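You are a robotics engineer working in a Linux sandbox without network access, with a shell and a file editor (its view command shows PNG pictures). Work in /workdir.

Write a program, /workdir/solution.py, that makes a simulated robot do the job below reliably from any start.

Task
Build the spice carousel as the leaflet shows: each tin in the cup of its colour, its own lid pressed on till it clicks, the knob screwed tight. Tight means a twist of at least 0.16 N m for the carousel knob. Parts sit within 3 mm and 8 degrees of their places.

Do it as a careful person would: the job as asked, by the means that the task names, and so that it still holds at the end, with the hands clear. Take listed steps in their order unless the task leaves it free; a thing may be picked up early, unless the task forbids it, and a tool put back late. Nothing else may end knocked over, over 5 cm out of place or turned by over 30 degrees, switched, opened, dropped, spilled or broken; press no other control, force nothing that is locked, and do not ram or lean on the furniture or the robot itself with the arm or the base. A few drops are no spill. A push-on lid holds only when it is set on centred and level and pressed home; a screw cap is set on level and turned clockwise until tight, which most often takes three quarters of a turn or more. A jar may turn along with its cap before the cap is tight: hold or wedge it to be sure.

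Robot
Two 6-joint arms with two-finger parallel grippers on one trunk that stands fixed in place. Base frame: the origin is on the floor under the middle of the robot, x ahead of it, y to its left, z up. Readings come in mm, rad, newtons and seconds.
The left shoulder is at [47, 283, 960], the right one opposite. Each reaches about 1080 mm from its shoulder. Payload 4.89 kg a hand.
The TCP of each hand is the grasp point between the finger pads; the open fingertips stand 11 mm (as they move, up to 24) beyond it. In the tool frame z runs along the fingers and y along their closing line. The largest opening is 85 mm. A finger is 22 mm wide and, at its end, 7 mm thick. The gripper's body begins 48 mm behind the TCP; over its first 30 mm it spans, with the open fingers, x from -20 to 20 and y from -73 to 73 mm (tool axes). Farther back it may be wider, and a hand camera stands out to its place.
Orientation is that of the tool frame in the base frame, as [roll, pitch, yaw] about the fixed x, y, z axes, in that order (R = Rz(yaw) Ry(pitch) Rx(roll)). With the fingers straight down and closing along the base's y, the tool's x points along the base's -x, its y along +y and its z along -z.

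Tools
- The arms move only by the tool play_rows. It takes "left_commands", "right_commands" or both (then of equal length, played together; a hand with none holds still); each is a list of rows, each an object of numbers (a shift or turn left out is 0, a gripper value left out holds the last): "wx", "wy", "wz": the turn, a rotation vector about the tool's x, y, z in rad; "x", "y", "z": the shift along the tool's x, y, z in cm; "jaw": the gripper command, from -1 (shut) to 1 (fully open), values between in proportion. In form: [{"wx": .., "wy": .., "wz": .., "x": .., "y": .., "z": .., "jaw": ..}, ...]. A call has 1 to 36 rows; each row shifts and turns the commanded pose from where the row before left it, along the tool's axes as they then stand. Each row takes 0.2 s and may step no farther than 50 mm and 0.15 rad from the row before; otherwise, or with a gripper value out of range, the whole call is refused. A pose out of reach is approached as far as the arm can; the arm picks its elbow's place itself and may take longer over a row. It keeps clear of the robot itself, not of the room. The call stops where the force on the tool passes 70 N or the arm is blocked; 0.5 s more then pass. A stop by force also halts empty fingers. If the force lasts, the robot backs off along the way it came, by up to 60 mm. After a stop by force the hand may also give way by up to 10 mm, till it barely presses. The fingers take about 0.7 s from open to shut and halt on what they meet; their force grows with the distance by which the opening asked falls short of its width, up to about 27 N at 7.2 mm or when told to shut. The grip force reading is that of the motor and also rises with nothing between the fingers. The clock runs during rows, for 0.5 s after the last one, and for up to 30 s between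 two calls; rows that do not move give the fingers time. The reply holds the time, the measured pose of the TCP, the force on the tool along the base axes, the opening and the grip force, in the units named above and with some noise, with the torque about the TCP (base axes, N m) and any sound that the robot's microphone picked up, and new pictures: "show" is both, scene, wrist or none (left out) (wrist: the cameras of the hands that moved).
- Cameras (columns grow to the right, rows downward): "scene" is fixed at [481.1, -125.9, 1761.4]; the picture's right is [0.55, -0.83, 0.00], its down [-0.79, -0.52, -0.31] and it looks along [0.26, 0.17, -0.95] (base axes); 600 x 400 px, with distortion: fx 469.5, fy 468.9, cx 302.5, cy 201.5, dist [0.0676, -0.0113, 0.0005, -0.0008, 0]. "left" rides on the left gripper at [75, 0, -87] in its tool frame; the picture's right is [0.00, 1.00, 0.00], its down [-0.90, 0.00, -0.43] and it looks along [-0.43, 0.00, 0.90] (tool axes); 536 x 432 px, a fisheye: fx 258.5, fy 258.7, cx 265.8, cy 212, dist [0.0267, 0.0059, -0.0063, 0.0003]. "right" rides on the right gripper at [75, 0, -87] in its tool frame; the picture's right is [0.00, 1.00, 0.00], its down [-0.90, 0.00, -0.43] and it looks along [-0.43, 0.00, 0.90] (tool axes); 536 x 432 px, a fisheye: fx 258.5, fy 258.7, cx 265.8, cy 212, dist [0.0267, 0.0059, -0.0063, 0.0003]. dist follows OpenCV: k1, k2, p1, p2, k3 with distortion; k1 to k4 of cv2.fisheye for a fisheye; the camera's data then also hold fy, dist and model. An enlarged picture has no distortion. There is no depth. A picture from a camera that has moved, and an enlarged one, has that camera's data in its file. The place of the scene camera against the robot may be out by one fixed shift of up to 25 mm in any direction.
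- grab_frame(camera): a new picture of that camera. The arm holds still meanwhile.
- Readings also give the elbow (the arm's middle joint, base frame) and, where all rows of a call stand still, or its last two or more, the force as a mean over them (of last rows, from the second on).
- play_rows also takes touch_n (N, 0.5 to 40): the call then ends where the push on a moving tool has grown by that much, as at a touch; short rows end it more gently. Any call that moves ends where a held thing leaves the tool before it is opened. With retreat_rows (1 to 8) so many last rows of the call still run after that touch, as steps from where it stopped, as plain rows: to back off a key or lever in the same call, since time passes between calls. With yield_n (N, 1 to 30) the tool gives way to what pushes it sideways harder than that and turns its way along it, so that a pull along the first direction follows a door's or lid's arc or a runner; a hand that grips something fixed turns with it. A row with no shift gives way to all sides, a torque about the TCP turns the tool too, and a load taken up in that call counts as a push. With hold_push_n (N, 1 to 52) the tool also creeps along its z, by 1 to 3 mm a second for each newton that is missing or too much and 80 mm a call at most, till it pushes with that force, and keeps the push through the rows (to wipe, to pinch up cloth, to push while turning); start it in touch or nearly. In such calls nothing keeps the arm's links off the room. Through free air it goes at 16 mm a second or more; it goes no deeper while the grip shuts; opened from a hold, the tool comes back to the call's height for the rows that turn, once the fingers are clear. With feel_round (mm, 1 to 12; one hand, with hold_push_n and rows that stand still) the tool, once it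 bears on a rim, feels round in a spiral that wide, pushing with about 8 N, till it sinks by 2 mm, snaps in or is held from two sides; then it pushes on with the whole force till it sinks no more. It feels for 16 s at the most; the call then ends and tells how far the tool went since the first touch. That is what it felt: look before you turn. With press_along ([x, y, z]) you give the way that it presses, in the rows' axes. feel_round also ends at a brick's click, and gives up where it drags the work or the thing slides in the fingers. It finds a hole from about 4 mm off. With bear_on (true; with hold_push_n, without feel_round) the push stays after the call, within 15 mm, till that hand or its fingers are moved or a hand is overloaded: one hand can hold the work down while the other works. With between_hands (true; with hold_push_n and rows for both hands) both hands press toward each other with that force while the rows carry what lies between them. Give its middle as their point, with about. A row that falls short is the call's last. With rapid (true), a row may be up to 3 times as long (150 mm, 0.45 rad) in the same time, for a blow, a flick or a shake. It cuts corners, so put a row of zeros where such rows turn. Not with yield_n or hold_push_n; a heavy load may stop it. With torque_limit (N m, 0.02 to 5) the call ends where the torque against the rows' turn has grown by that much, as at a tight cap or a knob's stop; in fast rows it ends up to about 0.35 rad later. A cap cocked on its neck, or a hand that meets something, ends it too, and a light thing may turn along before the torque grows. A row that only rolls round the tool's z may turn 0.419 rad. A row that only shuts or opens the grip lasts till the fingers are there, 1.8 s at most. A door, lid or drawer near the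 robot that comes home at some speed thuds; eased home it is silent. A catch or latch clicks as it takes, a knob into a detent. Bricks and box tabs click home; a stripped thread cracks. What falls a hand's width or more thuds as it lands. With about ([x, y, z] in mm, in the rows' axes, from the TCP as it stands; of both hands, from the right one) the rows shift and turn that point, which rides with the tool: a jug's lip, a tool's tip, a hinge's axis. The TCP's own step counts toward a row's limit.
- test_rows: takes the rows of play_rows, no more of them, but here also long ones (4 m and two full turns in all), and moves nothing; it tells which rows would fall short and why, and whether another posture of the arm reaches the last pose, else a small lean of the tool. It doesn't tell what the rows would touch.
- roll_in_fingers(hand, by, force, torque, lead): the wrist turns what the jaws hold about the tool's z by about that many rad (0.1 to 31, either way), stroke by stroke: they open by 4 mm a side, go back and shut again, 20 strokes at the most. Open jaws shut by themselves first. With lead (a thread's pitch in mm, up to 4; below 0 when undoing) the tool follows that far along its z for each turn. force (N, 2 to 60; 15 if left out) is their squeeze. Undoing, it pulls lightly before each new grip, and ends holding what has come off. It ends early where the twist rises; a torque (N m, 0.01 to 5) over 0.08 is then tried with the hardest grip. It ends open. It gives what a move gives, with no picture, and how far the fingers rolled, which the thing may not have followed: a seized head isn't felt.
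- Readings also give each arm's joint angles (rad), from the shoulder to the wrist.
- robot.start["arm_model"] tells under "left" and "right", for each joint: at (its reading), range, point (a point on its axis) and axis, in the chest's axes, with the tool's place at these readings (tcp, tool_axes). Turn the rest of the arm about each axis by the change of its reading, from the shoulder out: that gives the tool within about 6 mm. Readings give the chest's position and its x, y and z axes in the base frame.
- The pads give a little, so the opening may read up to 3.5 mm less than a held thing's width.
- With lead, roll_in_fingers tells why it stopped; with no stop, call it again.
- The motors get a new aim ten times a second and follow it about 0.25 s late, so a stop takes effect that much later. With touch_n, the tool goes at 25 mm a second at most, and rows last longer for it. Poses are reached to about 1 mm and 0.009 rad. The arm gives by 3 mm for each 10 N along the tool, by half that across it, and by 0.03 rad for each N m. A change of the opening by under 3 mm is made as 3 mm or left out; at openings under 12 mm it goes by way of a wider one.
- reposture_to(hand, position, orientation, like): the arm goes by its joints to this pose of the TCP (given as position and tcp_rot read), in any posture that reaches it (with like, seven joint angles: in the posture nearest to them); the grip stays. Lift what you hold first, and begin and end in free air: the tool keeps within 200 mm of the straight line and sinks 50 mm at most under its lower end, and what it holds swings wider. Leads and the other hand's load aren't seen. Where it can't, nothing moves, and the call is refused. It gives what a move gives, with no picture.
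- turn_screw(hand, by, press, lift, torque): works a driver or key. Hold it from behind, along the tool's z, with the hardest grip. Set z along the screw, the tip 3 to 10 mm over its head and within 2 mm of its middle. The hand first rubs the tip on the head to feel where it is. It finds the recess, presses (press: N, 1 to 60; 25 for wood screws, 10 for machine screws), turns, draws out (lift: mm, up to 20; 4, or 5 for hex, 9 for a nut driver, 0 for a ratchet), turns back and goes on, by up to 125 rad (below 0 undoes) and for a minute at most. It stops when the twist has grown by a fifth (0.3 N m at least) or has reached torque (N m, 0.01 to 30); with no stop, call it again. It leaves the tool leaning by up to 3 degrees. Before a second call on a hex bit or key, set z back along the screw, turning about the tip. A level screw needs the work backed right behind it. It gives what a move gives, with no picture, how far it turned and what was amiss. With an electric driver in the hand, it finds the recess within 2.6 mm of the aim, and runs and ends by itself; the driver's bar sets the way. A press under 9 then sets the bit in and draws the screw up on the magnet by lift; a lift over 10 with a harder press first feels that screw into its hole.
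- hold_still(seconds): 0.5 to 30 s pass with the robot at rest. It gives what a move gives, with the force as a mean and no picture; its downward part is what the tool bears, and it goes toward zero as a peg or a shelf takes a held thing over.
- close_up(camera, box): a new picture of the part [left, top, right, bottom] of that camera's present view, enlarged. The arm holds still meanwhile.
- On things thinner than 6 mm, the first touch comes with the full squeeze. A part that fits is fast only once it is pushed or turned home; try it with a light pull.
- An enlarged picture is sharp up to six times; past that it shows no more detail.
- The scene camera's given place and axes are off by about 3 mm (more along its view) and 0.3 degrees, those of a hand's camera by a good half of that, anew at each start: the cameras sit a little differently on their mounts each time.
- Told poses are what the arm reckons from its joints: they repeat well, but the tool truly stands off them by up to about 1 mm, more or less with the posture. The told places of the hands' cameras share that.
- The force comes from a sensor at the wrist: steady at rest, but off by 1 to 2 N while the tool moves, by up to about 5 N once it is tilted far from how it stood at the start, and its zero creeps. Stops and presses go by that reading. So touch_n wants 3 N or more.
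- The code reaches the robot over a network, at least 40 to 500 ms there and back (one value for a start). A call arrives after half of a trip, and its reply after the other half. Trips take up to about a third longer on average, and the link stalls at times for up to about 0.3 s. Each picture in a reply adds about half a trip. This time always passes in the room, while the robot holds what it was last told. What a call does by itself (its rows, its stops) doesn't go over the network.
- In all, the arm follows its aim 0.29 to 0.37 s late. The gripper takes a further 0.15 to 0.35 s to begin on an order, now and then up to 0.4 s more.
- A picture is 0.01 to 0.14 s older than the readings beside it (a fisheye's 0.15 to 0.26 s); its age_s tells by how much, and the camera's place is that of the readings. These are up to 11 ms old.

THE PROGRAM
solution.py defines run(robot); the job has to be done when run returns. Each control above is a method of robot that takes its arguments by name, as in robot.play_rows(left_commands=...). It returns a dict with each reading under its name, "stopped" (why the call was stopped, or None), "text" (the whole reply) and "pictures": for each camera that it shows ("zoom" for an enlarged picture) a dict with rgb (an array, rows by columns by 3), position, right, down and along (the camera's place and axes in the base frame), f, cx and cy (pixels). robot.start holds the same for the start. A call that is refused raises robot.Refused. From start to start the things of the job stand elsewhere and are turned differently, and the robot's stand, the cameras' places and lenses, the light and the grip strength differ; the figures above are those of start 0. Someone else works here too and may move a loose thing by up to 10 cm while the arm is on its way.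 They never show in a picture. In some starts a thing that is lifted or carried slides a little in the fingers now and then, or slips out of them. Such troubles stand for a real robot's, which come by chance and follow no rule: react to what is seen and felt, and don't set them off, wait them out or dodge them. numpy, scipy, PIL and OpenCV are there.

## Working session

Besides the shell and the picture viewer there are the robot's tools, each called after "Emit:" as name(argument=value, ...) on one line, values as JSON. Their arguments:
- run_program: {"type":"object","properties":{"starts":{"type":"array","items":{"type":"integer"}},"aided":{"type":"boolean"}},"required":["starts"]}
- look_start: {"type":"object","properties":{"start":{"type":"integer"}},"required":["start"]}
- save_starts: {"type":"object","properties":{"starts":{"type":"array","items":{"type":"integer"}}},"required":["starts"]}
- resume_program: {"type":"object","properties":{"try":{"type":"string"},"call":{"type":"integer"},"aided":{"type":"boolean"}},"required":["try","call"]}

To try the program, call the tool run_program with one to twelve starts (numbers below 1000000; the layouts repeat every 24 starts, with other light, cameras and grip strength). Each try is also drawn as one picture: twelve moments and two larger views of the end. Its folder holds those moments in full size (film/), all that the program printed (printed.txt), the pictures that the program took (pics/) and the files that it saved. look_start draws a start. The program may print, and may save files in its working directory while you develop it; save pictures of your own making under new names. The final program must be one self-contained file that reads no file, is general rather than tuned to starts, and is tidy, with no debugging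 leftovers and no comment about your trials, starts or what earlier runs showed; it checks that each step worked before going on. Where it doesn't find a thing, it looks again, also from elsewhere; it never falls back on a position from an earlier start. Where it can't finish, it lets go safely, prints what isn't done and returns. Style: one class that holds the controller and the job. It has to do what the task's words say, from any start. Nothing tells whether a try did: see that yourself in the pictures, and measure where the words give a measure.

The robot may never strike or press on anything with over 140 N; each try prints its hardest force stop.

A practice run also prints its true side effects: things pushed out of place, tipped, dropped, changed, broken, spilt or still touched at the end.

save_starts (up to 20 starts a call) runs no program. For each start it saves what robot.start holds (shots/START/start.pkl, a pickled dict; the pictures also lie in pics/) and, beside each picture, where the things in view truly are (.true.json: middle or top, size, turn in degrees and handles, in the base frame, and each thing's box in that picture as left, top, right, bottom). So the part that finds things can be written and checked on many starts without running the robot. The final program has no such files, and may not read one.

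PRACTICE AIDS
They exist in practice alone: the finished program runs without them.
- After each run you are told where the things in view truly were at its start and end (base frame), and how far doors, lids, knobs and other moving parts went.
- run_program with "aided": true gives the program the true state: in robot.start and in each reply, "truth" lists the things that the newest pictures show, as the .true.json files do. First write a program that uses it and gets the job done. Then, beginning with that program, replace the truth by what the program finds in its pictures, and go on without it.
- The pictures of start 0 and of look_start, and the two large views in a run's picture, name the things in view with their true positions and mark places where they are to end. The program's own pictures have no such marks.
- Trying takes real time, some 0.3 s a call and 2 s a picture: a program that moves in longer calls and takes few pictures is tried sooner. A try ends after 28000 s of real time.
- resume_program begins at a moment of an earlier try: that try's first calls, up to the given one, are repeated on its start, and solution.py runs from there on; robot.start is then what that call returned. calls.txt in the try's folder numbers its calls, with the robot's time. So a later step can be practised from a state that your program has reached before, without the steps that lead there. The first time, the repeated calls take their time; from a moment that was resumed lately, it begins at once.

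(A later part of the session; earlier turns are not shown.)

```bash
cd /workdir; cat src/c_find.py
```

```text
    # ---- finding things ----

    def bare_map(self, view):
        """Per pixel: 1 for the bare table, -1 for anything else and 0 where the hand is in the way."""
        tones = np.log(cv2.GaussianBlur(view.rgb.astype(np.float32), (0, 0), 1.5) + 6)
        tint, light = tones[..., ::2] - tones[..., 1:2], tones[..., 1]
        weight = np.exp(3 * (light - light.max()))
        counts, bins = np.histogramdd(tint.reshape(-1, 2), 100, [(-1, 1)] * 2, weights=weight.ravel())
        commonest = np.unravel_index(cv2.GaussianBlur(counts, (0, 0), 1).argmax(), counts.shape)
        view.tint = bins[0][list(commonest)] + 0.01
        alike = np.linalg.norm(tint - view.tint, axis=2) < TABLE_TINT_RANGE
        bare = alike & (light > np.average(light, weights=alike * weight) - TABLE_SHADE_RANGE)
        bare &= self.edge_field(view.rgb, 1.0)[..., 0] < (4 * EDGE_SLOPE) ** 2
        pixels = np.stack(np.meshgrid(*(np.linspace(0, n, 100) for n in light.shape[::-1])), -1).reshape(-1, 2)
        far = view.origin + 400 * np.c_[(pixels - view.centre) / view.f, np.ones(len(pixels))] @ view.axes
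        blocked = cv2.dilate(self.hidden(view, far, []).reshape(100, 100).astype(np.float32), np.ones((3, 3)))
        return np.where(bare, 1, -1).astype(np.float32) * (cv2.resize(blocked, light.shape[::-1]) < 0.5)

    def votes(self, views, grid, height):
        """For a grid of places at one height: the sum of what the views say, and how many of them see each place."""
        points = np.dstack([grid, np.full(grid.shape[:2], height)])
        said = np.array([self.sample(view.bare, self.project(view, points)) for view in views])
        return said.sum(0), abs(said).sum(0)

    def rough_table_height(self, views):
        """The height at which the views agree best on where the table is bare."""
        def agreement(height):
            total, count = self.votes(views, WORKSPACE[::2, ::2], height)
            return (total ** 2 - count).sum() / (count ** 2 - count).sum()
        return max(np.arange(self.table - 260, self.table + 60, 5), key=agreement)

    def map_table(self, views, heights):
        """For each place of the workspace: how far it lies inside the bare table, inside a thing on it, and inside its edge."""
        totals, counts = np.swapaxes([self.votes(views, WORKSPACE, self.table + height) for height in heights], 0, 1)
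        seen = counts[0] > 0.5
        bare = (totals[0] > -0.3 * counts[0]) & ~((totals < -0.7 * counts) & (counts > 1.5)).any(0) & seen
        _, labels, stats, _ = cv2.connectedComponentsWithStats(cv2.morphologyEx(np.uint8(bare), cv2.MORPH_OPEN, np.ones((3, 3))))
        bare = labels == 1 + stats[1:, cv2.CC_STAT_AREA].argmax()
        top = cv2.fillConvexPoly(np.zeros(bare.shape, np.uint8), cv2.convexHull(cv2.findNonZero(np.uint8(bare))), 1) > 0
        return [cv2.distanceTransform(np.pad(np.uint8(mask), 1), cv2.DIST_L2, 5)[1:-1, 1:-1] * MAP_PITCH
                for mask in (bare, top & seen & ~bare, top)]

    @staticmethod
    def blobs(depth):
        """Discs (x, y, radius) that fill the things on the table, the largest first."""
        depth, discs = depth.copy(), []
        while depth.max() > 5:
            place, radius = WORKSPACE.reshape(-1, 2)[depth.argmax()], depth.max()
            discs.append((*place, radius))
            depth = np.minimum(depth, np.linalg.norm(WORKSPACE - place, axis=2) - radius + 2)
        return np.array(discs).reshape(-1, 3)

    def classify(self, view, pixels, colour):
        """For rows of pixels: whether they are nearest to a colour, and how saturated they are."""
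        balanced = pixels / self.white / np.percentile(view.rgb[::8, ::8, 1], 90)
        hue, saturation, light = cv2.split(cv2.cvtColor(np.float32(balanced), cv2.COLOR_RGB2HSV))
        if colour not in HUES:
            return (saturation < 0.25) & (light < (0.45 if colour == "black" else 2)), np.ones(hue.shape)
        return abs((hue[..., None] - list(HUES.values()) + 180) % 360 - 180).argmin(-1) == list(HUES).index(colour), saturation

    def skin(self, part, solid=0):
        """Points all over one of a part's shapes."""
        kind, offset = self.solids(part)[solid]
        profile = np.array(PROFILES[kind], float)
        ring = np.exp(2j * np.pi * np.arange(14) / 14)
        points = np.concatenate([np.c_[r * ring.real, r * ring.imag, z + 0 * ring.real]
                                 for ends in zip(profile, np.roll(profile, -1, 0))
                                 for r, z in np.linspace(*ends, int(np.linalg.norm(ends[1] - ends[0]) / 4) + 2)[1:-1]])
        return (points + offset) @ part.rot.T + part.pos

    def overlap(self, part, others):
        """How deep a part would reach into the table or into other parts."""
        pairs = [pair for other in others for pair in ((part, other), (other, part))]
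        return max([self.table - self.lowest(part)] + [self.depth_in(kind, (self.skin(one) - two.pos) @ two.rot - offset).max()
                                                       for one, two in pairs for kind, offset in self.solids(two)])

    def likeness(self, views, part, points, colour, blockers=()):
        """The share of a colour among those points of a part that the views show: a half if they show none."""
        share, total = 0.01, 0.02
        for view in views:
            alike, saturation = self.classify(view, self.sample(view.rgb, self.project(view, points)[None]), colour)
            shown = ~self.hidden(view, points, [part, *blockers])
            weight = np.clip(saturation[0, shown] - 0.2, 0, 0.25)
            share, total = share + weight @ alike[0, shown], total + (weight + 0.02).sum()
        return share / total

    def match(self, views, part, shifts, blur, blockers=()):
        """A copy of the part at the shift where its edges agree best with all the views together, with a score."""
        total, count = np.zeros(len(shifts)), 0
        for view in views:
            local, directions = self.contour(view, part, list(blockers), 4.0)
            if len(local) >= 12:
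                total += len(local) * self.sweep(view, local, directions, part, shifts, blur)
                count += len(local)
        found = self.moved(part, np.r_[shifts[total.argmax()], 0, 0, 0], part.pos)
        found.score = total.max() / (count + 20) / CLEAR_SCORES[part.kind]
        return found

    @staticmethod
    def lattice(reach, pitch, height=0.0):
        """Shifts of up to reach on the level, and of up to height up and down."""
        level, up = (pitch * np.arange(-np.floor(size / pitch), np.floor(size / pitch) + 1) for size in (reach, height))
        return np.stack(np.meshgrid(level, level, up), -1).reshape(-1, 3)

    @staticmethod
    def lowest(part):
        radii, heights = np.transpose(PROFILES[part.kind])
        return part.pos[2] + (heights * part.rot[2, 2] - radii * np.hypot(*part.rot[:2, 2])).min()

    def posed(self, part, rot, place):
        """A copy of the part that rests on the table in an attitude, with its middle over a place."""
        copy = SimpleNamespace(**{**vars(part), "pos": np.r_[place - rot[:2, 2] * self.size(part)[1] / 2, 0], "rot": rot})
        copy.pos[2] = self.table - self.lowest(copy)
        return copy

    def attitudes(self, part, fallen):
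        """The ways in which a part may stand on the table, or else those in which it may lie on it."""
        if fallen:
            return [self.turn(UP, heading) @ self.turn([0, 1, 0], LYING_TILTS[part.kind])
                    for heading in range(0, 360, 15) if part.kind in LYING_TILTS]
        return [self.turn(UP, spin) for spin in (range(0, 120, 12) if part.kind == "deck" else [0])]

    def colour_match(self, views, part, blockers=()):
        """How surely the colours at a part's pose are its own; a deck is turned so that its cups' colours are right."""
        if part.kind != "deck":
            return min(1.0, 2 * self.likeness(views, part, self.skin(part), part.colour, blockers))
        shares = np.array([[self.likeness(views, part, self.skin(part, 1 + cup), colour) for cup in range(3)]
                           for colour in DECKS[part.name]])
        sums = [np.trace(np.roll(shares, -turn, 1)) / 3 for turn in range(3)]
        part.rot = part.rot @ self.turn(UP, 120 * np.argmax(sums))
        return min(1.0, 2 * max(sums))

    def nearest_views(self, views, point):
        return sorted((view for view in views if not self.hidden(view, point[None], [])[0]),
                      key=lambda view: np.linalg.norm(view.origin - point))[:4]

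    def best_match(self, views, trials, reach):
        """The trial pose that fits best when it is shifted on the level within reach and turned a little."""
        found = max((self.match(views, trial, self.lattice(reach, 3), 2.4) for trial in trials), key=SCORE)
        turns = [-7, -3.5, 0, 3.5, 7] if len(trials) > 1 else [0]
        trials = [self.moved(found, np.r_[0, 0, 0, UP * np.radians(turn)], self.middle(found)) for turn in turns]
        return max((self.match(views, trial, self.lattice(3, 1), 1.0) for trial in trials), key=SCORE)

    def candidates(self, views, place, parts, fallen):
        """The poses at which each of some parts of one kind fits best on the table near a place."""
        views = self.nearest_views(views, np.r_[place, self.table + 20])
        trials = [self.posed(parts[0], rot, place) for rot in self.attitudes(parts[0], fallen)]
        if not trials:
            return []
        found = self.best_match(views, trials, 24)
        copies = [SimpleNamespace(**{**vars(part), "pos": found.pos, "rot": found.rot}) for part in parts]
        for copy in copies:
            copy.score = found.score * self.colour_match(views, copy) if found.score > 0.25 else 0.0
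        return copies

    def covered(self, discs, parts):
        """Which discs have their middles on one of the parts."""
        return self.aside(discs[:, None], self.columns(parts, False)).min(1, initial=np.inf) < 5

    def recognise(self, views, found):
        """Adds the poses of the parts that are not yet among those found, first of those that clearly stand."""
        seeds, options = self.blobs(self.map_table(views, (3, 15, 30, 48))[1]), []
        for fallen, least_score in ((False, SURE_SCORE), (True, FOUND_SCORE)):
            for seed in seeds[~self.covered(seeds, found.values())]:
                for kind, (least, most) in BLOB_RADII.items():
                    parts = [part for part in self.kit.values() if part.kind == kind and part.name not in found]
                    if parts and least <= seed[2] <= most:
                        options += self.candidates(views, seed[:2], parts, fallen)
            for option in sorted(options, key=SCORE, reverse=True):
                if option.score > least_score and not self.covered(self.middle(option)[None], found.values())[0]:
                    found.setdefault(option.name, option)
        for name, part in self.kit.items():
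            resting = found.get(name)
            if resting is None or name in self.parts and not self.unmoved(resting):
                known = [pose for pose in found.values() if pose.name != name]
                closer = self.find_fallen(views, part, self.likely_places(views, part, resting, seeds, known), known)
                if closer.score > (min(resting.score, SURE_SCORE) if resting else FOUND_SCORE):
                    found[name] = closer

    def unmoved(self, pose):
        return pose.name in self.parts and np.linalg.norm(pose.pos - self.parts[pose.name].pos) < 5

    def colour_votes(self, views, colour, points, known):
        """How well the views agree that there is a patch of a colour at each of a grid of points, on no known part."""
        skins = [self.skin(part, index + (part.kind == "deck")) for part in known
                 for index, (_, tint) in enumerate(self.landmarks(part)) if tint == colour]
        total, count = 0.0, 1.0
        for view in views:
            alike, saturation = self.classify(view, view.rgb, colour)
            vivid = np.float32(alike * np.clip(4 * saturation - 1.2, 0, 1) * abs(view.bare))
            for skin in skins:
                cv2.fillConvexPoly(vivid, cv2.convexHull(np.int32(self.project(view, skin).clip(-9999, 9999))), 0)
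            said = self.sample(np.dstack([cv2.GaussianBlur(vivid, (0, 0), 12), abs(view.bare)]), self.project(view, points))
            total, count = total + said[..., 0], count + said[..., 1]
        return total / count

    def landmarks(self, part):
        """The middles of a deck's cups, or the middle of any other part, each with its colour."""
        if part.kind == "deck":
            return [(self.cup_offset(cup) + UP * (CUP_FLOOR + CUP_RIM) / 2, colour) for cup, colour in enumerate(DECKS[part.name])]
        return [(UP * self.size(part)[1] / 2, part.colour)]

    def likely_places(self, views, part, resting, seeds, known):
        """Where the first landmark of a part that has fallen may be, the likeliest place first."""
        landmark, colour = self.landmarks(part)[0]
        places, last = [], part.pos[:2] if part.name in self.parts else WORKSPACE.mean((0, 1))
        if colour != "grey":
            grid, columns = WORKSPACE[::2, ::2][self.ground[::2, ::2] > 0], self.columns(known)
            points = np.array([np.c_[grid, np.full(len(grid), self.table + height)] for height in range(6, 190, 6)])
            below = np.where(self.aside(grid[:, None], columns) < 25, columns[:, 3], 0).max(1, initial=self.table)
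            votes = self.colour_votes(views, colour, points, known) * (points[..., 2] < below + 45)
            votes, points = (votes / (1 + np.linalg.norm(grid - last, axis=1) / 400)).ravel(), points.reshape(-1, 3)
            while len(places) < 3 and votes.max() > 0.05:
                places.append(points[votes.argmax()])
                votes[np.linalg.norm((points - places[-1]) * [1, 1, 0.6], axis=1) < 25] = 0
        if part.kind != "deck":
            # The views agree best on the colour of a part's upper side, and its middle lies lower.
            places = [place - UP * self.size(part)[1] / 5 for place in places]
            if part.name != "foot" and self.support(part).seated:
                places.insert(1, self.seat(part) + landmark + 4 * UP)
            seeds = seeds[~self.covered(seeds, known) & (self.aside(seeds[:, None], self.clutter).min(1, initial=np.inf) > 10)]
            order = np.argsort(np.linalg.norm(seeds[:, :2] - last, axis=1) - 10 * seeds[:, 2])
            places += [np.r_[seed[:2], self.table + 18] for seed in seeds[order[:3]]]
        return [resting.pos + resting.rot @ landmark, *places] if resting else places

    def inspect(self, place, radius):
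        """Close pictures of a place from several sides."""
        hand = self.hands["left" if place[1] > 0 else "right"]
        views = []
        for yaw in (-105, -35, 35, 105):
            for tilt in (15, 30):
                pose = np.r_[place, yaw, tilt]
                pose = self.above(hand, pose - np.r_[120 * self.frame(pose)[:, 2], 0, 0])
                if self.posture(hand, pose[None])[0] > 30:
                    self.travel(hand, pose)
                    views.append(self.snap(hand, place, radius))
                    break
        return views

    def judge(self, views, part, blockers):
        """Scores a pose by its edges and colours, and by whether there is room for it."""
        score = self.match(views, part, np.zeros((1, 3)), 0.5, blockers).score
        score *= self.colour_match(views, part, blockers) * (self.overlap(part, blockers) < 4)
        if part.kind == "open tin":
            # Its edges are much alike either way up, but only its top is coloured.
            points = self.skin(part)
            heights = (points - part.pos) @ part.rot[:, 2]
            top, underside = (self.likeness(views, part, points[abs(heights - height) < 0.1], part.colour, blockers)
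                              for height in (self.size(part)[1], 0))
            score *= 1.05 if top > underside else 0.8
        # An upturned lid shows all the edges of an upright one, and those of its hollow as well.
        return score + 0.15 * (part.kind == "lid" and self.lean(part) > 130 and score > SURE_SCORE)

    def find_fallen(self, views, part, places, known):
        """Looks closely for a part in any attitude: it may lean on other things or lie on them."""
        deck, best = part.kind == "deck", SimpleNamespace(score=0.0)
        step, pitch, blur = (9, 4, 2.5) if deck else (18, 3, 1.5)
        angles = [(heading, tilt, spin) for tilt in range(0, 60 if deck else 181, step)
                  for heading in np.linspace(0, 360, int(360 / step * np.sin(np.radians(tilt))) + 1, endpoint=False)
                  for spin in (range(0, 360, 8) if deck else [0])]
        rots, landmarks = Rotation.from_euler("ZYZ", angles, degrees=True).as_matrix(), self.landmarks(part)
        for place in places:
            close = self.inspect(place, 125 if deck else self.size(part)[1] / 2 + 45) or self.nearest_views(views, place)
            blockers = [other for other in known if np.linalg.norm(other.pos - place) < 170]
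            origins, chosen = place - rots @ landmarks[0][0], range(len(rots))
            if deck:
                votes = sum(self.colour_votes(views, colour, (origins + rots @ at)[None], known)[0]
                            for at, colour in landmarks)
                chosen = np.argsort(-votes)[:40]
            trials = [self.match(close, SimpleNamespace(**{**vars(part), "pos": origins[index], "rot": rots[index]}),
                                 self.lattice(15, pitch, 16), blur, blockers) for index in chosen]
            for trial in sorted(trials, key=SCORE)[-16:]:
                trial = self.align(close, lambda view, body: self.contour(view, body, blockers, 3.0), trial,
                                   np.diag([5, 5, 5, 0.2, 0.2, 0.2]), self.middle(trial), [4, 3.5, 3, 2.5, 2, 1.5, 1.2, 1, 1])
                trial.score = self.judge(close, trial, blockers)
                best = max(best, trial, key=SCORE)
            if best.score > SURE_SCORE:
                break
        return self.settled(best) if best.score else best

    def settled(self, part):
        """Rounds a fitted pose off: plumb if it nearly is, on the table if it nearly is, and a tube the right way up."""
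        middle = self.middle(part)
        if part.kind in ("washer", "spacer") and self.lean(part) > 90:
            part.rot = part.rot @ self.turn([0, 1, 0], 180)
        if self.slant(part) < 4:
            part.rot = self.turn(UP, self.spin(part.rot)) @ self.turn([0, 1, 0], 0 if self.standing(part) else 180)
        part.pos = part.pos + middle - self.middle(part)
        if abs(self.lowest(part) - self.table) < 2.5:
            part.pos[2] += self.table - self.lowest(part)
        return part

    def find_carousel(self, views):
        """Finds the unfinished carousel anew by its uppermost deck, or else by its foot."""
        top = next(self.kit[name] for name in ("spice deck", "herb deck", "foot") if self.kit[name].seated)
        views = self.nearest_views(views, self.middle(top))
        trials = [SimpleNamespace(**{**vars(top), "rot": rot}) for rot in self.attitudes(top, False)]
        for reach in (9, 120):
            found = self.best_match(views, trials, reach)
            if found.score * self.colour_match(views, found) > FAINT_SCORE:
                return self.move_carousel(top, found)

    def move_carousel(self, part, found):
        """Moves the record of the carousel along with one of its parts."""
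        self.kit["foot"].pos[:2], part.rot = found.pos[:2], found.rot
        for other in self.parts.values():
            if other.seated:
                other.pos = self.seat(other)

    def look_around(self, swap):
        """Takes pictures of the whole workspace; swap chooses the other vantage at each station."""
        views = []
        for index, y in enumerate(STATIONS):
            hand = self.hands["left" if y > 0 else "right"]
            x, tilt, target = VANTAGES[(index + swap) % 2]
            if hand.gap < 80:
                self.jaws(hand, 85)
            self.travel(hand, np.array([x, y, self.state["chest position"][2] + 110, 0, tilt]))
            if hand.calibration < 0.82:
                self.calibrate(hand)
            views.append(self.snap(hand, np.array([target, y, self.table]), 265))
            views[-1].bare = self.bare_map(views[-1])
        self.white = np.exp(np.insert(np.median([view.tint for view in views], 0), 1, 0))
        return views

    def measure_table(self, views):
        """Finds the table's height in the pictures, and then exactly by a light touch at an empty place."""
        hand = self.hands["left"]
        self.table = self.rough_table_height(views)
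        room, _, self.ground = self.map_table(views, (0, 20, 45))
        poses = np.c_[WORKSPACE.reshape(-1, 2), np.tile([self.table + self.tip(0), 0, 0], (room.size, 1))]
        merit = np.minimum(room.ravel(), 70) + np.minimum(poses[:, 1], 0) / 2 - poses[:, 0] / 100
        high = [0, 0, POST_TOP + HEADROOM, 0, 0]
        goal = poses[np.where(self.posture(hand, poses + high)[0] > 30, merit, -np.inf).argmax()]
        self.jaws(hand, 0)
        self.travel(hand, goal + high)
        self.move(hand, goal + [0, 0, 60, 0, 0])
        self.move(hand, goal + [0, 0, 10, 0, 0], step=5.0, touch_n=7.0)
        if not self.glide(hand, goal - [0, 0, 40, 0, 0], step=1.3, touch_n=4.0):
            raise RuntimeError("the table is not where it was seen")
        self.table = hand.pose[2] - self.tip(0)
        self.move(hand, hand.pose + high)

    def note_clutter(self, views):
        """Notes what else stands on the table, taller the wider it is, and room for furniture to the right of it."""
        _, things, self.ground = self.map_table(views, (3,))
        discs = self.blobs(things * (self.ground > 8))
        discs = discs[self.aside(discs[:, None], self.columns(self.parts.values(), False)).min(1, initial=np.inf) > 12]
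        x, y = WORKSPACE[self.ground > 0].min(0)
        self.clutter = np.vstack([np.c_[discs, self.table + 15 + 2 * discs[:, 2], 0 * discs[:, 2]],
                                  (x + 400, y - 430, 0, self.table + FURNITURE_HEIGHT, 400)])

    def survey(self):
        """Looks the table over, from other places too if need be, and notes where each part is."""
        begun = self.kit["washer"].seated
        found = {name: part for name, part in self.parts.items() if part.seated and begun}
        for swap in (0, 1):
            views = self.look_around(swap)
            if not self.parts and not swap:
                self.measure_table(views)
            if begun:
                self.find_carousel(views)
            self.recognise(views, found)
            for name, pose in found.items():
                part = self.kit[name]
                part.steady = self.unmoved(pose)
                part.pos, part.rot, part.seated = pose.pos, pose.rot, part.seated and part.steady
                self.parts[name] = part
            if len(found) == len(self.kit):
                break
        if not self.seen:
            self.note_clutter(views)
        self.seen = set(found)

    def locate(self, hand, part):
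        """Corrects the pose of a loose part from close by."""
        found = self.sight(hand, part, 9)
        if found.score > FOUND_SCORE:
            part.pos, part.rot = np.r_[found.pos[:2], part.pos[2]], found.rot
        elif not part.steady:
            raise RuntimeError(f"the {part.name} is not where it was seen")
```

```bash
cd /workdir; cat src/d_plan.py
```

```text
    # ---- planning ----

    @staticmethod
    def lean(part):
        return np.degrees(np.arccos(np.clip(part.rot[2, 2], -1, 1)))

    def slant(self, part):
        """How far a part's axis is from the vertical, whichever way up it is."""
        return 90 - abs(90 - self.lean(part))

    @staticmethod
    def heading(part):
        """The direction towards which a part leans or lies."""
        return np.degrees(np.arctan2(part.rot[1, 2], part.rot[0, 2]))

    def standing(self, part):
        return self.lean(part) < 50

    def on_table(self, part):
        """Whether a part stands upright on the table itself."""
        return self.lean(part) < 1 and part.pos[2] < self.table + 2.5

    def others(self, part):
        return [other for other in self.parts.values() if other.name != part.name]

    @staticmethod
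    def size(part):
        """A part's radius and length."""
        return np.max(PROFILES[part.kind], 0)

    @staticmethod
    def spin(rot):
        return np.degrees(np.arctan2(-rot[0, 1], rot[1, 1]))

    def columns(self, parts, clutter=True):
        """Parts and clutter as upright columns (x, y, radius, top, half side of a square that the radius rounds)."""
        columns = list(self.clutter) if clutter else []
        for part in parts:
            for kind, offset in self.solids(part):
                profile = np.array(PROFILES[kind])
                if self.lean(part) < 20:
                    rings = [(r, z) for r, z in profile if not ((profile[:, 0] > r - 0.5) & (profile[:, 1] > z + 0.5)).any()]
                else:
                    rings = [(profile[:, 0].max(), z) for z in np.linspace(0.15, 0.85, 4) * profile[:, 1].max()]
                for radius, height in rings:
                    x, y, z = part.pos + part.rot @ (offset + UP * height)
                    columns.append((x, y, radius, z + radius * np.hypot(*part.rot[:2, 2]), 0))
        return np.array(columns).reshape(-1, 5)

    @staticmethod
    def aside(points, columns):
        """The level distances from points to the sides of columns."""
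        dx, dy = (np.maximum(abs(points[..., k] - columns[..., k]) - columns[..., 4], 0) for k in (0, 1))
        return np.hypot(dx, dy) - columns[..., 2]

    def clearance(self, poses, gap, columns):
        """How far the hand stays from the table and the columns at each pose; the fingertips may come down close."""
        local = self.hand_points(gap)
        points = poses[:, None, :3] + local @ self.frame(poses).transpose(0, 2, 1)
        heights = points[..., 2] + 12 * (local[:, 2] > self.tip(gap) - 20)
        room = heights.min(1) - self.table
        for column in columns[self.aside(poses.mean(0), columns) < 230]:
            low = heights.min(0) < column[3] + 25
            apart = np.maximum(self.aside(points[:, low], column), heights[:, low] - column[3])
            room = np.minimum(room, apart.min(1, initial=25))
        return room

    def arm_room(self, hand, poses, columns):
        """For each pose: the reach to spare, and how far the wrist's housings stay from the table and the columns."""
        spare, housings = self.posture(hand, poses)
        spare[(np.linalg.norm(housings[..., :2] - hand.home[:2] * [1, -1], axis=2) < PARKING_RADIUS).any(1)] = 0
        housings = housings[:, :, None]
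        apart = np.hypot(np.maximum(self.aside(housings, columns), 0), np.maximum(housings[..., 2] - columns[:, 3], 0))
        return spare, np.minimum(apart.min((1, 2), initial=np.inf), housings[..., 2].min((1, 2)) - self.table) - HOUSING_RADIUS

    def level(self, poses, local, columns):
        """The least heights at which points in the tool frame pass safely over everything."""
        points = local @ self.frame(poses).transpose(0, 2, 1)
        level = self.table + LOOSE_HEIGHT - points[..., 2].min(1)
        for column in columns[columns[:, 3] > self.table + LOOSE_HEIGHT]:
            over = self.aside(points + poses[:, None, :3], column) < (8 if column[4] else 28)
            level = np.maximum(level, np.where(over, column[3] - points[..., 2], 0).max(1))
        return level + HEADROOM

    def swept_points(self, gap, part=None, grip=None):
        """Points of the hand and of the part that it holds, in the tool frame."""
        points = [self.hand_points(gap)]
        if part is not None:
            ring = np.exp(2j * np.pi * np.arange(16) / 16)
            points += [np.c_[r * ring.real, r * ring.imag, z + 0 * ring.real] @ grip[1].T + grip[0]
                       for radius, z in PROFILES[part.kind] for r in (radius, radius / 2)]
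        return np.concatenate(points)

    def route(self, hand, start, goal, local, columns):
        """Waypoints from above one pose to above another, bent towards the arm where its reach asks for it."""
        change = abs(goal - start)
        count = int(max(np.hypot(*change[:2]) / 30, change[3] / 7, change[4] / 7)) + 2
        for bend in (0, 40, 80, 130, 190):
            poses = np.linspace(start, goal, count)
            inward = hand.base[:2] - poses[:, :2]
            swell = bend * np.sin(np.linspace(0, np.pi, count))[:, None]
            poses[:, :2] += swell * inward / np.linalg.norm(inward, axis=1, keepdims=True)
            poses[:, 2] = np.maximum(self.level(poses, local, columns), poses[:, 2])
            for _ in range(8):
                poses[self.arm_room(hand, poses, columns)[1] < 12, 2] += 20
            need = poses[:, 2]
            need = np.max([need, np.r_[need[1:], 0], np.r_[0, need[:-1]]], 0)
            poses[:, 2] = np.minimum(np.maximum.accumulate(need), np.maximum.accumulate(need[::-1])[::-1])
            if self.posture(hand, poses)[0].min() > 3:
                return poses
        return None

    def pose_costs(self, hand, poses, gap, columns, rise):
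        """A cost for working at each pose and rising from it: infinite without the reach or the room."""
        spare, apart = self.arm_room(hand, poses, columns)
        spare = np.minimum(spare, self.posture(hand, poses + [0, 0, rise, 0, 0])[0])
        usable = (spare > 10) & (apart > 14)
        room = np.full(len(poses), -1.0)
        if usable.any():
            room[usable] = self.clearance(poses[usable], gap, columns)
        out = poses[:, :2] - hand.base[:2]
        twist = abs(poses[:, 3] - np.degrees(np.arctan2(out[:, 1], out[:, 0])))
        costs = np.maximum(11 - room, 0) ** 2 / 8 + np.maximum(40 - spare, 0) ** 2 / 100 + (twist / 90) ** 2
        return np.where(room > 2.5, costs, np.inf)

    def endwise(self, part, yaw):
        return self.slant(part) >= 50 and abs(np.sin(np.radians(yaw - self.heading(part)))) > 0.7

    def width(self, part, yaw):
        return self.size(part)[1] if self.endwise(part, yaw) else GRIPS[part.kind][0]

    def grasp_poses(self, part, yaws, tilt):
        """The hand poses that take a part at a group of yaws."""
        _, low, slack = GRIPS[part.kind]
        poses = np.c_[np.zeros((len(yaws), 3)), yaws, np.full(len(yaws), tilt)]
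        axes, axis = self.frame(poses), part.rot[:, 2]
        from_top = self.standing(part) or part.kind in ("lid", "washer") and axis @ axes[0][:, 2] < -0.6
        askew, _, cosine = -(axis if from_top else UP) @ axes[0]
        sine = abs(askew)
        if from_top:
            corner = max(11 - slack / max(sine, 0.01), 0)
            anchor, depth = part.pos + axis * (low + (11 - corner) * sine), 0
        else:
            anchor = self.middle(part) if self.endwise(part, yaws[0]) else part.pos + axis * LYING_GRIPS[part.kind]
            corner = 3 * sine
            depth = min((anchor[2] - self.lowest(part) - 2 - (11 - corner) * sine) / cosine, 12)
        poses[:, :3] = anchor - axes @ [np.sign(askew) * corner, 0, self.tip(self.width(part, yaws[0])) - depth]
        return poses

    def grasp_yaws(self, part, upright=False):
        """Groups of yaws for taking a part; within a group the part lies alike in the hand."""
        if self.slant(part) < 1:
            return [YAWS]
        if self.slant(part) < 50:
            turns = [turn for turn in range(0, 360, 20) if self.slant(part) * abs(np.sin(np.radians(turn))) < 10]
        else:
            turns = (0, 180) if upright else (0, 180, 90, -90)
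        return [self.heading(part) + turn + np.array([-360.0, 0, 360]) for turn in turns]

    def seat_poses(self, grip, seat, yaws, lean=0.0):
        """The hand poses that put the held part on a seat, upright or with a lean."""
        x, y, z = grip[1][:, 2]
        tilt = np.degrees(np.arctan2(-x, -z))
        tilt = tilt - np.sign(tilt) * lean if abs(y) < 0.7 else 0.0
        poses = np.c_[np.zeros((len(yaws), 3)), yaws, np.full(len(yaws), tilt)]
        poses[:, :3] = seat - self.frame(poses) @ grip[0]
        return poses

    def grip_at(self, pose, part):
        axes = self.frame(pose)
        return axes.T @ (part.pos - pose[:3]), axes.T @ part.rot

    def plan(self, part, seat, rise, spin=None, lean=0.0, tilts=TILTS):
        """Chooses the hand, the grasp and the yaw for putting a part on a seat that is entered from rise above it.

        Where it matters, spin tells how an upright part is to be turned there, or where a lying one is to point.
        """
        rest = self.columns(self.others(part))
        around = np.vstack([rest, self.columns([part], False)]) if self.lean(part) < 1 else rest
        options = []
        for tilt in tilts:
            for hand in self.hands.values():
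                base_cost = (tilt / 18) ** 2 + max(-hand.side * part.pos[1], 0) / 40 + (hand is not self.active)
                if sum(option[0] < base_cost for option in options) >= 6:
                    continue
                for group in self.grasp_yaws(part, not lean):
                    width, grasps = self.width(part, group[0]), self.grasp_poses(part, group, tilt)
                    grip = self.grip_at(grasps[0], part)
                    seats = self.seat_poses(grip, seat, YAWS, lean)
                    if abs(seats[0, 4]) > (46 if self.standing(part) else 62):
                        continue
                    taking = self.pose_costs(hand, grasps, min(width + OPEN_BY, 85), around, 85)
                    if np.isinf(taking.min()):
                        continue
                    turns = YAWS - group[:, None]
                    costs = base_cost + taking[:, None] + self.pose_costs(hand, seats, width + RELEASE_BY, rest, rise + 40)
                    costs += abs(turns) / 90 + (max(abs(seats[0, 4]) - 45, 0) / 8) ** 2
                    if spin is not None:
                        x, y, _ = (self.frame(seats) @ grip[1][:, 2]).T
                        facing = np.degrees(np.arctan2(y, x)) if lean else self.spin(part.rot) + turns
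                        costs += np.where(abs((facing - spin + 180) % 360 - 180) > 5, np.inf, 0)
                    for index in np.argsort(costs, axis=None)[:3]:
                        row, column = np.unravel_index(index, costs.shape)
                        options.append((costs[row, column], hand, grasps[row], seats[column]))
        for cost, hand, grasp, goal in sorted(options, key=lambda option: option[0]):
            local = self.swept_points(self.width(part, grasp[3]), part, self.grip_at(grasp, part))
            if np.isfinite(cost) and self.route(hand, grasp, goal, local, rest) is not None:
                return SimpleNamespace(hand=hand, grasp=grasp, goal=goal, cost=cost, seat=seat, lean=lean)
        return SimpleNamespace(hand=None, cost=np.inf)

    def ground_for(self, radius):
        """Points of the table that can bear a part, and their distances from the nearer and the farther arm."""
        points = WORKSPACE[::2, ::2][self.ground[::2, ::2] > radius + 22]
        return points, *np.sort([np.linalg.norm(points - hand.base[:2], axis=1) for hand in self.hands.values()], 0)

    def free_spots(self, part, reserved=()):
        """A few roomy places on the table for a part, the best first."""
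        radius = max(self.size(part) * [1, 0 if self.standing(part) else 0.5])
        points, near, far = self.ground_for(radius)
        columns = np.vstack([self.columns(self.others(part)), *reserved])
        room = self.aside(points[:, None], columns).min(1) - radius
        costs = np.maximum(75 - room, 0) ** 2 / 200 + np.maximum(near - 830, 0) / 15 + np.maximum(far - 900, 0) / 60
        costs = np.where(room > 12, costs + np.linalg.norm(points - part.pos[:2], axis=1) / 100, np.inf)
        spots = []
        while len(spots) < 8 and np.isfinite(costs.min()):
            spots.append(points[costs.argmin()])
            costs[np.linalg.norm(points - spots[-1], axis=1) < 70] = np.inf
        return spots

    def plan_aside(self, part, onward=None, reserved=(), upright=True):
        """Plans moving a part to a roomy place; onward(part) plans what follows from there.

        A part that is not stood up is laid with its top towards the robot.
        """
        best = SimpleNamespace(hand=None, cost=np.inf)
        lean, headings = (0.0, [None]) if upright else (LYING_TILTS.get(part.kind, 90.0), [180, 140, 220])
        for rank, (spot, heading) in enumerate(product(self.free_spots(part, reserved), headings)):
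            posed = self.posed(part, self.turn(UP, heading or 0) @ self.turn([0, 1, 0], lean), spot)
            plan = self.plan(part, posed.pos, 40, heading, lean)
            plan.cost += rank / 2
            if onward and plan.cost < best.cost:
                plan.cost += onward(posed).cost
            best = min(best, plan, key=lambda option: option.cost)
            if best.cost < 8 + 2 * rank:
                break
        return best

    def building_site(self):
        """Where the foot should stand for the arms to reach the whole carousel, and the parts that are in the way there."""
        foot = self.parts["foot"]
        points, near, far = self.ground_for(self.size(foot)[0])
        costs = np.maximum(near - 832, 0) ** 2 / 60 + np.maximum(far - 840, 0) ** 2 / 300
        costs += np.linalg.norm(points - foot.pos[:2], axis=1) / 60
        costs[(near > 872) | (self.aside(points[:, None], self.clutter).min(1) < 100)] = np.inf
        rooms = {part.name: self.aside(points[:, None], self.columns([part], False)).min(1) for part in self.others(foot)}
        for name, room in rooms.items():
            costs += np.where(room < 76, 150 if name in DECKS else 20, np.maximum(95 - room, 0) ** 2 / 100)
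        best = costs.argmin()
        return np.r_[points[best], self.table], [self.parts[name] for name, room in rooms.items() if room[best] < 76]
```

```bash
cd /workdir; cat src/e_handle.py src/f_job.py src/z_run.py
```

```text
    # ---- moving and looking ----

    def travel(self, hand, goal):
        """Goes up, over and down to a pose, after sending the other arm out of the way."""
        if self.active is not hand:
            self.travel(self.active, self.active.home)
        self.active = hand
        route = self.route(hand, hand.pose, goal, self.swept_points(hand.gap, hand.held, hand.grip), self.obstacles(hand))
        if route is None:
            raise RuntimeError(f"the {hand.name} arm has no way to its goal")
        self.move(hand, *route, goal, step=45.0)

    def move(self, hand, *waypoints, **options):
        """A move that nothing should stop, and in which nothing should be lost."""
        stopped = self.glide(hand, *waypoints, **options)
        self.check_hold(hand)
        if stopped:
            raise RuntimeError(f"the {hand.name} hand was stopped: {stopped}")

    def obstacles(self, hand):
        return self.columns(part for part in self.parts.values() if part is not hand.held)

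    def above(self, hand, pose):
        """The pose raised to a safe height."""
        local = self.swept_points(hand.gap, hand.held, hand.grip)
        return np.r_[pose[:2], max(self.level(pose[None], local, self.obstacles(hand))[0], pose[2]), pose[3:]]

    def check_hold(self, hand):
        """Updates the pose of the held part, and raises if it has left the fingers."""
        part = hand.held
        if part is None:
            return
        position, axes = self.measured(hand.name)
        part.pos, part.rot = position + axes @ hand.grip[0], axes @ hand.grip[1]
        gap = float(self.reading(hand, "finger_gap"))
        if gap < 0.6 * hand.gap or "left the tool" in (self.state["stopped"] or ""):
            hand.held, hand.gap = None, gap
            raise RuntimeError(f"the {part.name} slipped out of the fingers")

    def note_grip(self, hand):
        position, axes = self.measured(hand.name)
        hand.grip = (axes.T @ (hand.held.pos - position), axes.T @ hand.held.rot)

    def freedoms(self, part, shift, lift):
        """The twists by which a resting part may differ from its supposed pose."""
        spin = 0.1 * (part.kind == "deck" or self.slant(part) > 1)
        return np.diag([shift, shift, lift, 0, 0, spin])

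    def sight(self, hand, part, search, lift=0.6):
        """Looks at a resting part and fits it."""
        size = self.size(part)
        view = self.snap(hand, self.middle(part), np.hypot(size[0], size[1] / 2) + search + 4)
        freedoms = self.freedoms(part, search / 2, lift)
        swing = 0 if not freedoms[5, 5] else 30 if part.seated else 10
        turns = UP * np.radians(np.arange(-swing, swing + 1, 5))[:, None]
        return self.fit(view, part, freedoms, search, self.others(part), turns)

    def sight_in_hand(self, hand):
        """Looks at the held part and corrects the record of how it lies in the fingers. Tells whether it has slid."""
        part = hand.held
        position, axes = self.measured(hand.name)
        size = self.size(part)
        view = self.snap(hand, self.middle(part), np.hypot(size[0], size[1] / 2) + 12)
        x, y, z = axes.T
        none = np.zeros(3)
        ways = np.array([[*x, *none], [*z, *none], [*y, *none], [*none, *y], [*none, *x], [*none, *part.rot[:, 2]]])
        spin, pivot = 0.03 * (part.kind == "deck"), position + z * (self.tip(hand.gap) - 5)
        kept = self.fit(view, part, ways * np.c_[[0.7, 0.5, 0.3, 0.005, 0.002, spin]], 0, pivot=pivot)
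        slid = self.fit(view, part, ways * np.c_[[3, 3, 0.3, 0.05, 0.002, spin]], 16, (),
                        y * np.radians(np.arange(-20, 21, 4))[:, None], pivot)
        found = slid if slid.score > kept.score + 0.1 else kept
        if found.score < FAINT_SCORE:
            raise RuntimeError(f"the {part.name} can't be made out in the fingers")
        part.pos, part.rot = found.pos, found.rot
        self.note_grip(hand)
        return found is slid

    # ---- taking and setting down ----

    def grasp(self, part, planner):
        """Closes the fingers on a part as the planner says, asking it again if the part is found elsewhere."""
        for _ in range(4):
            plan = planner()
            if plan.hand is None:
                raise RuntimeError(f"there is no way to take the {part.name}")
            hand, planned, width = plan.hand, self.middle(part), self.width(part, plan.grasp[3])
            self.jaws(hand, width + OPEN_BY)
            self.travel(hand, self.above(hand, plan.grasp))
            self.locate(hand, part)
            yaws = np.concatenate(self.grasp_yaws(part))
            pose = self.grasp_poses(part, [yaws[abs(yaws - plan.grasp[3]).argmin()]], plan.grasp[4])[0]
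            if np.linalg.norm(self.middle(part) - planned) < 5 and abs(pose[3] - plan.grasp[3]) < 8:
                break
        else:
            raise RuntimeError(f"the {part.name} is not where it was seen")
        self.move(hand, np.r_[pose[:2], hand.pose[2], pose[3:]], np.r_[pose[:2], min(hand.pose[2], pose[2] + 60), pose[3:]])
        if self.glide(hand, pose, step=5.0, touch_n=7.0) and self.shortfall(hand, pose) > 3:
            raise RuntimeError(f"the fingers met something on their way down to the {part.name}")
        if abs(self.jaws(hand, 0) - width + 1) > 4:
            self.jaws(hand, width + OPEN_BY)
            raise RuntimeError(f"the fingers missed the {part.name}")
        return plan

    def take(self, part, planner):
        """Picks a part up, and lifts it slowly till it is clear of its neighbours. Returns the plan."""
        plan = self.grasp(part, planner)
        hand = plan.hand
        hand.way_back = SimpleNamespace(hand=hand, goal=hand.pose, seat=part.pos, lean=self.lean(part))
        hand.held, part.steady, self.heard = part, False, ""
        self.note_grip(hand)
        # The closing pads centre the part and set it square between them.
        place, rot = hand.grip
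        if not self.endwise(part, hand.pose[3]):
            rot = Rotation.from_rotvec(np.cross(rot[:, 2], rot[:, 2] * [1, 0, 1])).as_matrix() @ rot
        hand.grip = (np.r_[place[0], -rot[1, 2] * self.size(part)[1] / 2, place[2]], rot)
        self.move(hand, self.above(hand, hand.pose), step=10.0)
        return plan

    def shortfall(self, hand, goal):
        return self.measured(hand.name)[0][2] - goal[2]

    def lower(self, hand, goal):
        """Lowers the held part straight down until it bears. Returns how far above the goal that was."""
        for height, step, force in ((4.0, 5.0, 7.0), (-2.5, 1.3, 5.0)):
            if hand.pose[2] > goal[2] + height:
                stopped = self.glide(hand, np.r_[hand.pose[:2], goal[2] + height, hand.pose[3:]],
                                     step=step, free=False, touch_n=force)
                self.check_hold(hand)
                if stopped:
                    break
        return self.shortfall(hand, goal)

    def feel_in(self, hand):
        """Lets the held part feel round for its hole with a light push."""
        self.call("play_rows", **{hand.name + "_commands": [{}] * 3}, hold_push_n=5.0, feel_round=3.0,
                  press_along=(-hand.aim[1][2]).tolist())
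        self.resync(hand)
        self.check_hold(hand)

    def let_go(self, hand):
        hand.held = None
        self.jaws(hand, hand.gap + RELEASE_BY)
        self.move(hand, self.above(hand, hand.pose), step=25.0)

    def look_beside(self, hand, goal):
        """Carries the held part to a pose beside its goal, from which the camera sees the seat."""
        offset = (self.size(hand.held)[0] + 32) * np.r_[self.frame(goal)[:, 1], 0, 0]
        top = self.above(hand, goal)
        poses = np.array([self.above(hand, top + offset), self.above(hand, top - offset)])
        self.travel(hand, poses[self.posture(hand, poses)[0].argmax()])

    # ---- the job ----

    def seat(self, part):
        """Where the underside of a part belongs."""
        if part.name in LEVELS:
            return np.r_[self.parts["foot"].pos[:2], self.table + LEVELS[part.name]]
        support = self.support(part)
        if part.kind == "lid":
            return support.pos + UP * LID_SEAT
        return support.pos + support.rot @ self.cup_offset(DECKS[support.name].index(part.colour)) + UP * CUP_FLOOR

    def support(self, part):
        """The part that shows where this one belongs."""
        if part.kind == "lid":
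            return self.kit[part.colour + " tin"]
        if part.name in LEVELS:
            return self.kit[{"washer": "foot", "herb deck": "foot", "knob": "spice deck"}.get(part.name, "herb deck")]
        return self.kit[next(deck for deck, colours in DECKS.items() if part.colour in colours)]

    def rise(self, part):
        """How far above its seat a part first meets the carousel."""
        return POST_TOP - LEVELS[part.name] if part.name in LEVELS else 14.0

    def wanted_spin(self, part):
        return self.spin(self.parts["herb deck"].rot) + 180 if part.name == "spice deck" else None

    def update_support(self, hand, part):
        """Looks at what the part goes on, and moves the record of the carousel along with it."""
        support = self.support(part)
        found = self.sight(hand, support, 9)
        if found.score < FAINT_SCORE:
            raise RuntimeError(f"the {support.name} is not where it was left")
        if support.name in LEVELS:
            self.move_carousel(support, found)
        else:
            support.pos = np.r_[found.pos[:2], support.pos[2]]

    def set_aside(self, part, onward=None, reserved=(), upright=True):
        self.set_down(self.take(part, lambda: self.plan_aside(part, onward, reserved, upright)))

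    def set_down(self, plan):
        """Puts the held part on the table as planned."""
        hand, part = plan.hand, plan.hand.held
        self.travel(hand, self.above(hand, plan.goal))
        with suppress(RuntimeError):
            self.sight_in_hand(hand)
        goal = self.seat_poses(hand.grip, plan.seat, plan.goal[3:4], plan.lean)[0]
        self.move(hand, np.r_[goal[:2], hand.pose[2], goal[3:]])
        if self.lower(hand, goal) > 8 and plan is not hand.way_back:
            raise RuntimeError(f"the {part.name} met something on its way down to the table")
        if plan.lean < 1 and plan.seat[2] < self.table + 2.5:
            part.pos[2], part.rot = self.table, self.turn(UP, self.spin(part.rot))
        self.let_go(hand)
        self.locate(hand, part)

    def place_foot(self, foot):
        """Stands the foot within the reach of both arms."""
        site, in_the_way = self.building_site()
        for part in in_the_way:
            self.set_aside(part, None, [(*site[:2], 85, self.table, 0)], self.standing(part))
        if np.linalg.norm(site - foot.pos) > 10 or not self.on_table(foot):
            self.set_down(self.take(foot, lambda: self.plan(foot, site, 40)))
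        foot.seated = True

    def stand_up(self, part, onward):
        """Stands a part on the table. Where one turn of the hand won't do, it is first laid down more handily."""
        if not self.standing(part) and self.plan_aside(part).cost > 16:
            self.set_aside(part, lambda laid: self.plan(laid, np.r_[self.middle(laid)[:2], self.table], 40), upright=False)
        self.set_aside(part, onward)

    def bring(self, part, tilts=TILTS):
        """Takes a part and holds it just over its seat. Returns the hand and the pose that seats it."""
        def planner(posed=part):
            return self.plan(posed, self.seat(part), self.rise(part), self.wanted_spin(part), tilts=tilts)
        if not self.on_table(part) or planner().cost > 14 and self.plan_aside(part, planner).cost < planner().cost:
            self.stand_up(part, planner)
        plan = self.take(part, planner)
        hand, yaw, first_grip = plan.hand, plan.goal[3], plan.hand.grip
        self.look_beside(hand, plan.goal)
        self.update_support(hand, part)
        for look in range(6):
            slid = self.sight_in_hand(hand)
            if slid and part.kind == "lid":
                self.move(hand, hand.pose + [0, 0, 10, 0, 0])
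                continue
            if self.wanted_spin(part) is not None:
                yaw = hand.pose[3] + (self.wanted_spin(part) - self.spin(part.rot) + 180) % 360 - 180
            goal, planned = (self.seat_poses(grip, self.seat(part), [yaw])[0] for grip in (hand.grip, first_grip))
            if abs(goal - planned).max() > 14:
                break
            self.move(hand, np.r_[goal[:2], hand.pose[2], goal[3:]], goal + [0, 0, self.rise(part) + 7, 0, 0])
            # Over its tin a lid can't be told from it, so the look from beside it has to do.
            if not slid and (look or part.kind == "lid"):
                return hand, goal
        raise RuntimeError(f"the {part.name} has slid too far in the fingers")

    def at_seat(self, part, height=4.0):
        """Whether a part stands level over its seat, no more than height above it, and turned as it should be."""
        off, spin = part.pos - self.seat(part), self.wanted_spin(part)
        turned = spin is not None and abs((self.spin(part.rot) - spin + 180) % 360 - 180) > 7
        return self.lean(part) < 8 and np.hypot(*off[:2]) < 5 and -4 < off[2] < height and not turned

    def fit_on(self, part):
        """Sets a part on the post or into its cup, unless it is found there already."""
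        if self.at_seat(part):
            part.pos, part.rot, part.seated = self.seat(part), self.turn(UP, self.spin(part.rot)), True
            return
        hand, goal = self.bring(part)
        self.ease_down(hand, goal, 6)
        part.pos, part.rot = self.seat(part), self.turn(UP, self.spin(part.rot))
        self.let_go(hand)
        self.confirm(hand, part)

    def ease_down(self, hand, goal, slack):
        """Lowers the held part to within slack of its goal, feeling for the hole where it catches."""
        for _ in range(4):
            if self.lower(hand, goal) < slack:
                return
            self.feel_in(hand)
        raise RuntimeError(f"the {hand.held.name} does not go down to its seat")

    def confirm(self, hand, part):
        """Looks whether a part sits in its place."""
        if part.name not in LEVELS:
            self.update_support(hand, part)
        part.pos = self.seat(part)
        found = self.sight(hand, part, 5, 1.5)
        if found.score < FOUND_SCORE or not self.at_seat(found):
            raise RuntimeError(f"the {part.name} does not sit in its place")
        part.rot, part.seated = found.rot, True

    def push(self, hand, depth, force):
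        """Pushes down slowly until the force is met. Tells whether the lid has clicked by then."""
        self.glide(hand, hand.pose - [0, 0, depth, 0, 0], step=1.0, free=False, touch_n=force)
        return "snap" in self.heard or "click" in self.heard

    def press_lid(self, lid):
        """Sets a lid on its tin and presses it home; if it slides in the fingers, their tips press it."""
        hand, goal = self.bring(lid)
        self.ease_down(hand, goal, 8)
        clicked = any(self.push(hand, self.shortfall(hand, goal) + 6, force) for force in (8, 12))
        lid.pos, lid.rot = self.seat(lid), np.eye(3)
        self.let_go(hand)
        if not clicked:
            self.jaws(hand, 0)
            top = np.r_[lid.pos + UP * self.size(lid)[1] - self.frame(goal)[:, 2] * self.tip(0), goal[3:]]
            self.move(hand, np.r_[top[:2], hand.pose[2], top[3:]], top + [0, 0, 12, 0, 0])
            clicked = self.push(hand, 24, 30)
            self.move(hand, self.above(hand, hand.pose), step=25.0)
        if not clicked:
            raise RuntimeError(f"the {lid.name} did not click")
        lid.seated = True

    def tighten(self, hand):
        """Screws the gripped knob down. The last turn presses down, so that the foot stays still. Tells if it is tight."""
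        start, turned = hand.pose, 0.0
        while turned < 2 * np.pi * (THREAD_LENGTH / THREAD_PITCH + 1.5):
            reply = self.call("roll_in_fingers", hand=hand.name, by=12.0, force=20.0, torque=KNOB_TWIST, lead=THREAD_PITCH)
            turned += reply["fingers rolled"]
            if reply["stopped"]:
                break
        self.resync(hand)
        self.move(hand, np.r_[hand.pose[:3], start[3:]])
        self.jaws(hand, 0)
        reply = self.call("play_rows", **{hand.name + "_commands": [{}] * 4 + [{"wz": 0.02}] * 30},
                          hold_push_n=8.0, torque_limit=KNOB_TWIST)
        self.resync(hand)
        return "torque" in (reply["stopped"] or "")

    def screw_knob(self, knob):
        """Sets the knob on the stud, unless it is found there already, and screws it tight."""
        if self.at_seat(knob, THREAD_LENGTH + 4):
            hand = self.grasp(knob, lambda: self.plan(knob, knob.pos, 0, tilts=(0,))).hand
        else:
            hand, goal = self.bring(knob, (0,))
            if abs(goal[4]) > 3:
                raise RuntimeError("the knob has tilted in the fingers")
            self.ease_down(hand, goal, THREAD_LENGTH + 3)
        hand.held, knob.pos, knob.rot = None, self.seat(knob), np.eye(3)
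        try:
            tight = self.tighten(hand)
        finally:
            self.let_go(hand)
        if not tight:
            raise RuntimeError("the knob is not tight")
        self.confirm(hand, knob)

    def steps_left(self):
        """The leaflet's steps that are still to be done, each with its part."""
        steps = [(self.place_foot, "foot")]
        for below, deck in (("washer", "herb deck"), ("spacer", "spice deck")):
            steps += [(self.fit_on, name) for name in (below, deck, *(colour + " tin" for colour in DECKS[deck]))]
            steps += [(self.press_lid, colour + " lid") for colour in DECKS[deck] if colour in OPEN_TINS]
        steps.append((self.screw_knob, "knob"))
        return [(step, self.kit[name]) for step, name in steps if not self.kit[name].seated]

    def work(self):
        """Looks the table over and does the steps that are left."""
        self.survey()
        for step, part in self.steps_left():
            if part.name not in self.seen:
                raise RuntimeError(f"the {part.name} is nowhere to be seen")
            step(part)

    def free_hand(self):
        """Lifts the working hand clear and puts back what it still holds."""
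        hand = self.active
        self.move(hand, self.above(hand, hand.pose), step=15.0)
        if hand.held is not None:
            self.set_down(hand.way_back)

    def build(self):
        """Does the whole job, going on afresh after each mishap, and says how it ended."""
        failures = Counter()
        while self.steps_left() and max(failures.values(), default=0) < ATTEMPTS:
            try:
                self.work()
            except self.mishaps as mishap:
                name = self.steps_left()[0][1].name
                failures[name] += 1
                print(f"Mishap at the step with the {name}: {mishap}.")
                with suppress(*self.mishaps):
                    self.free_hand()
        with suppress(*self.mishaps):
            self.travel(self.active, self.active.home)
        left = [part.name for _, part in self.steps_left()]
        print("Not fitted: " + ", ".join(left) + "." if left else "The carousel is built.")


def run(robot):
    CarouselBuilder(robot).build()
```

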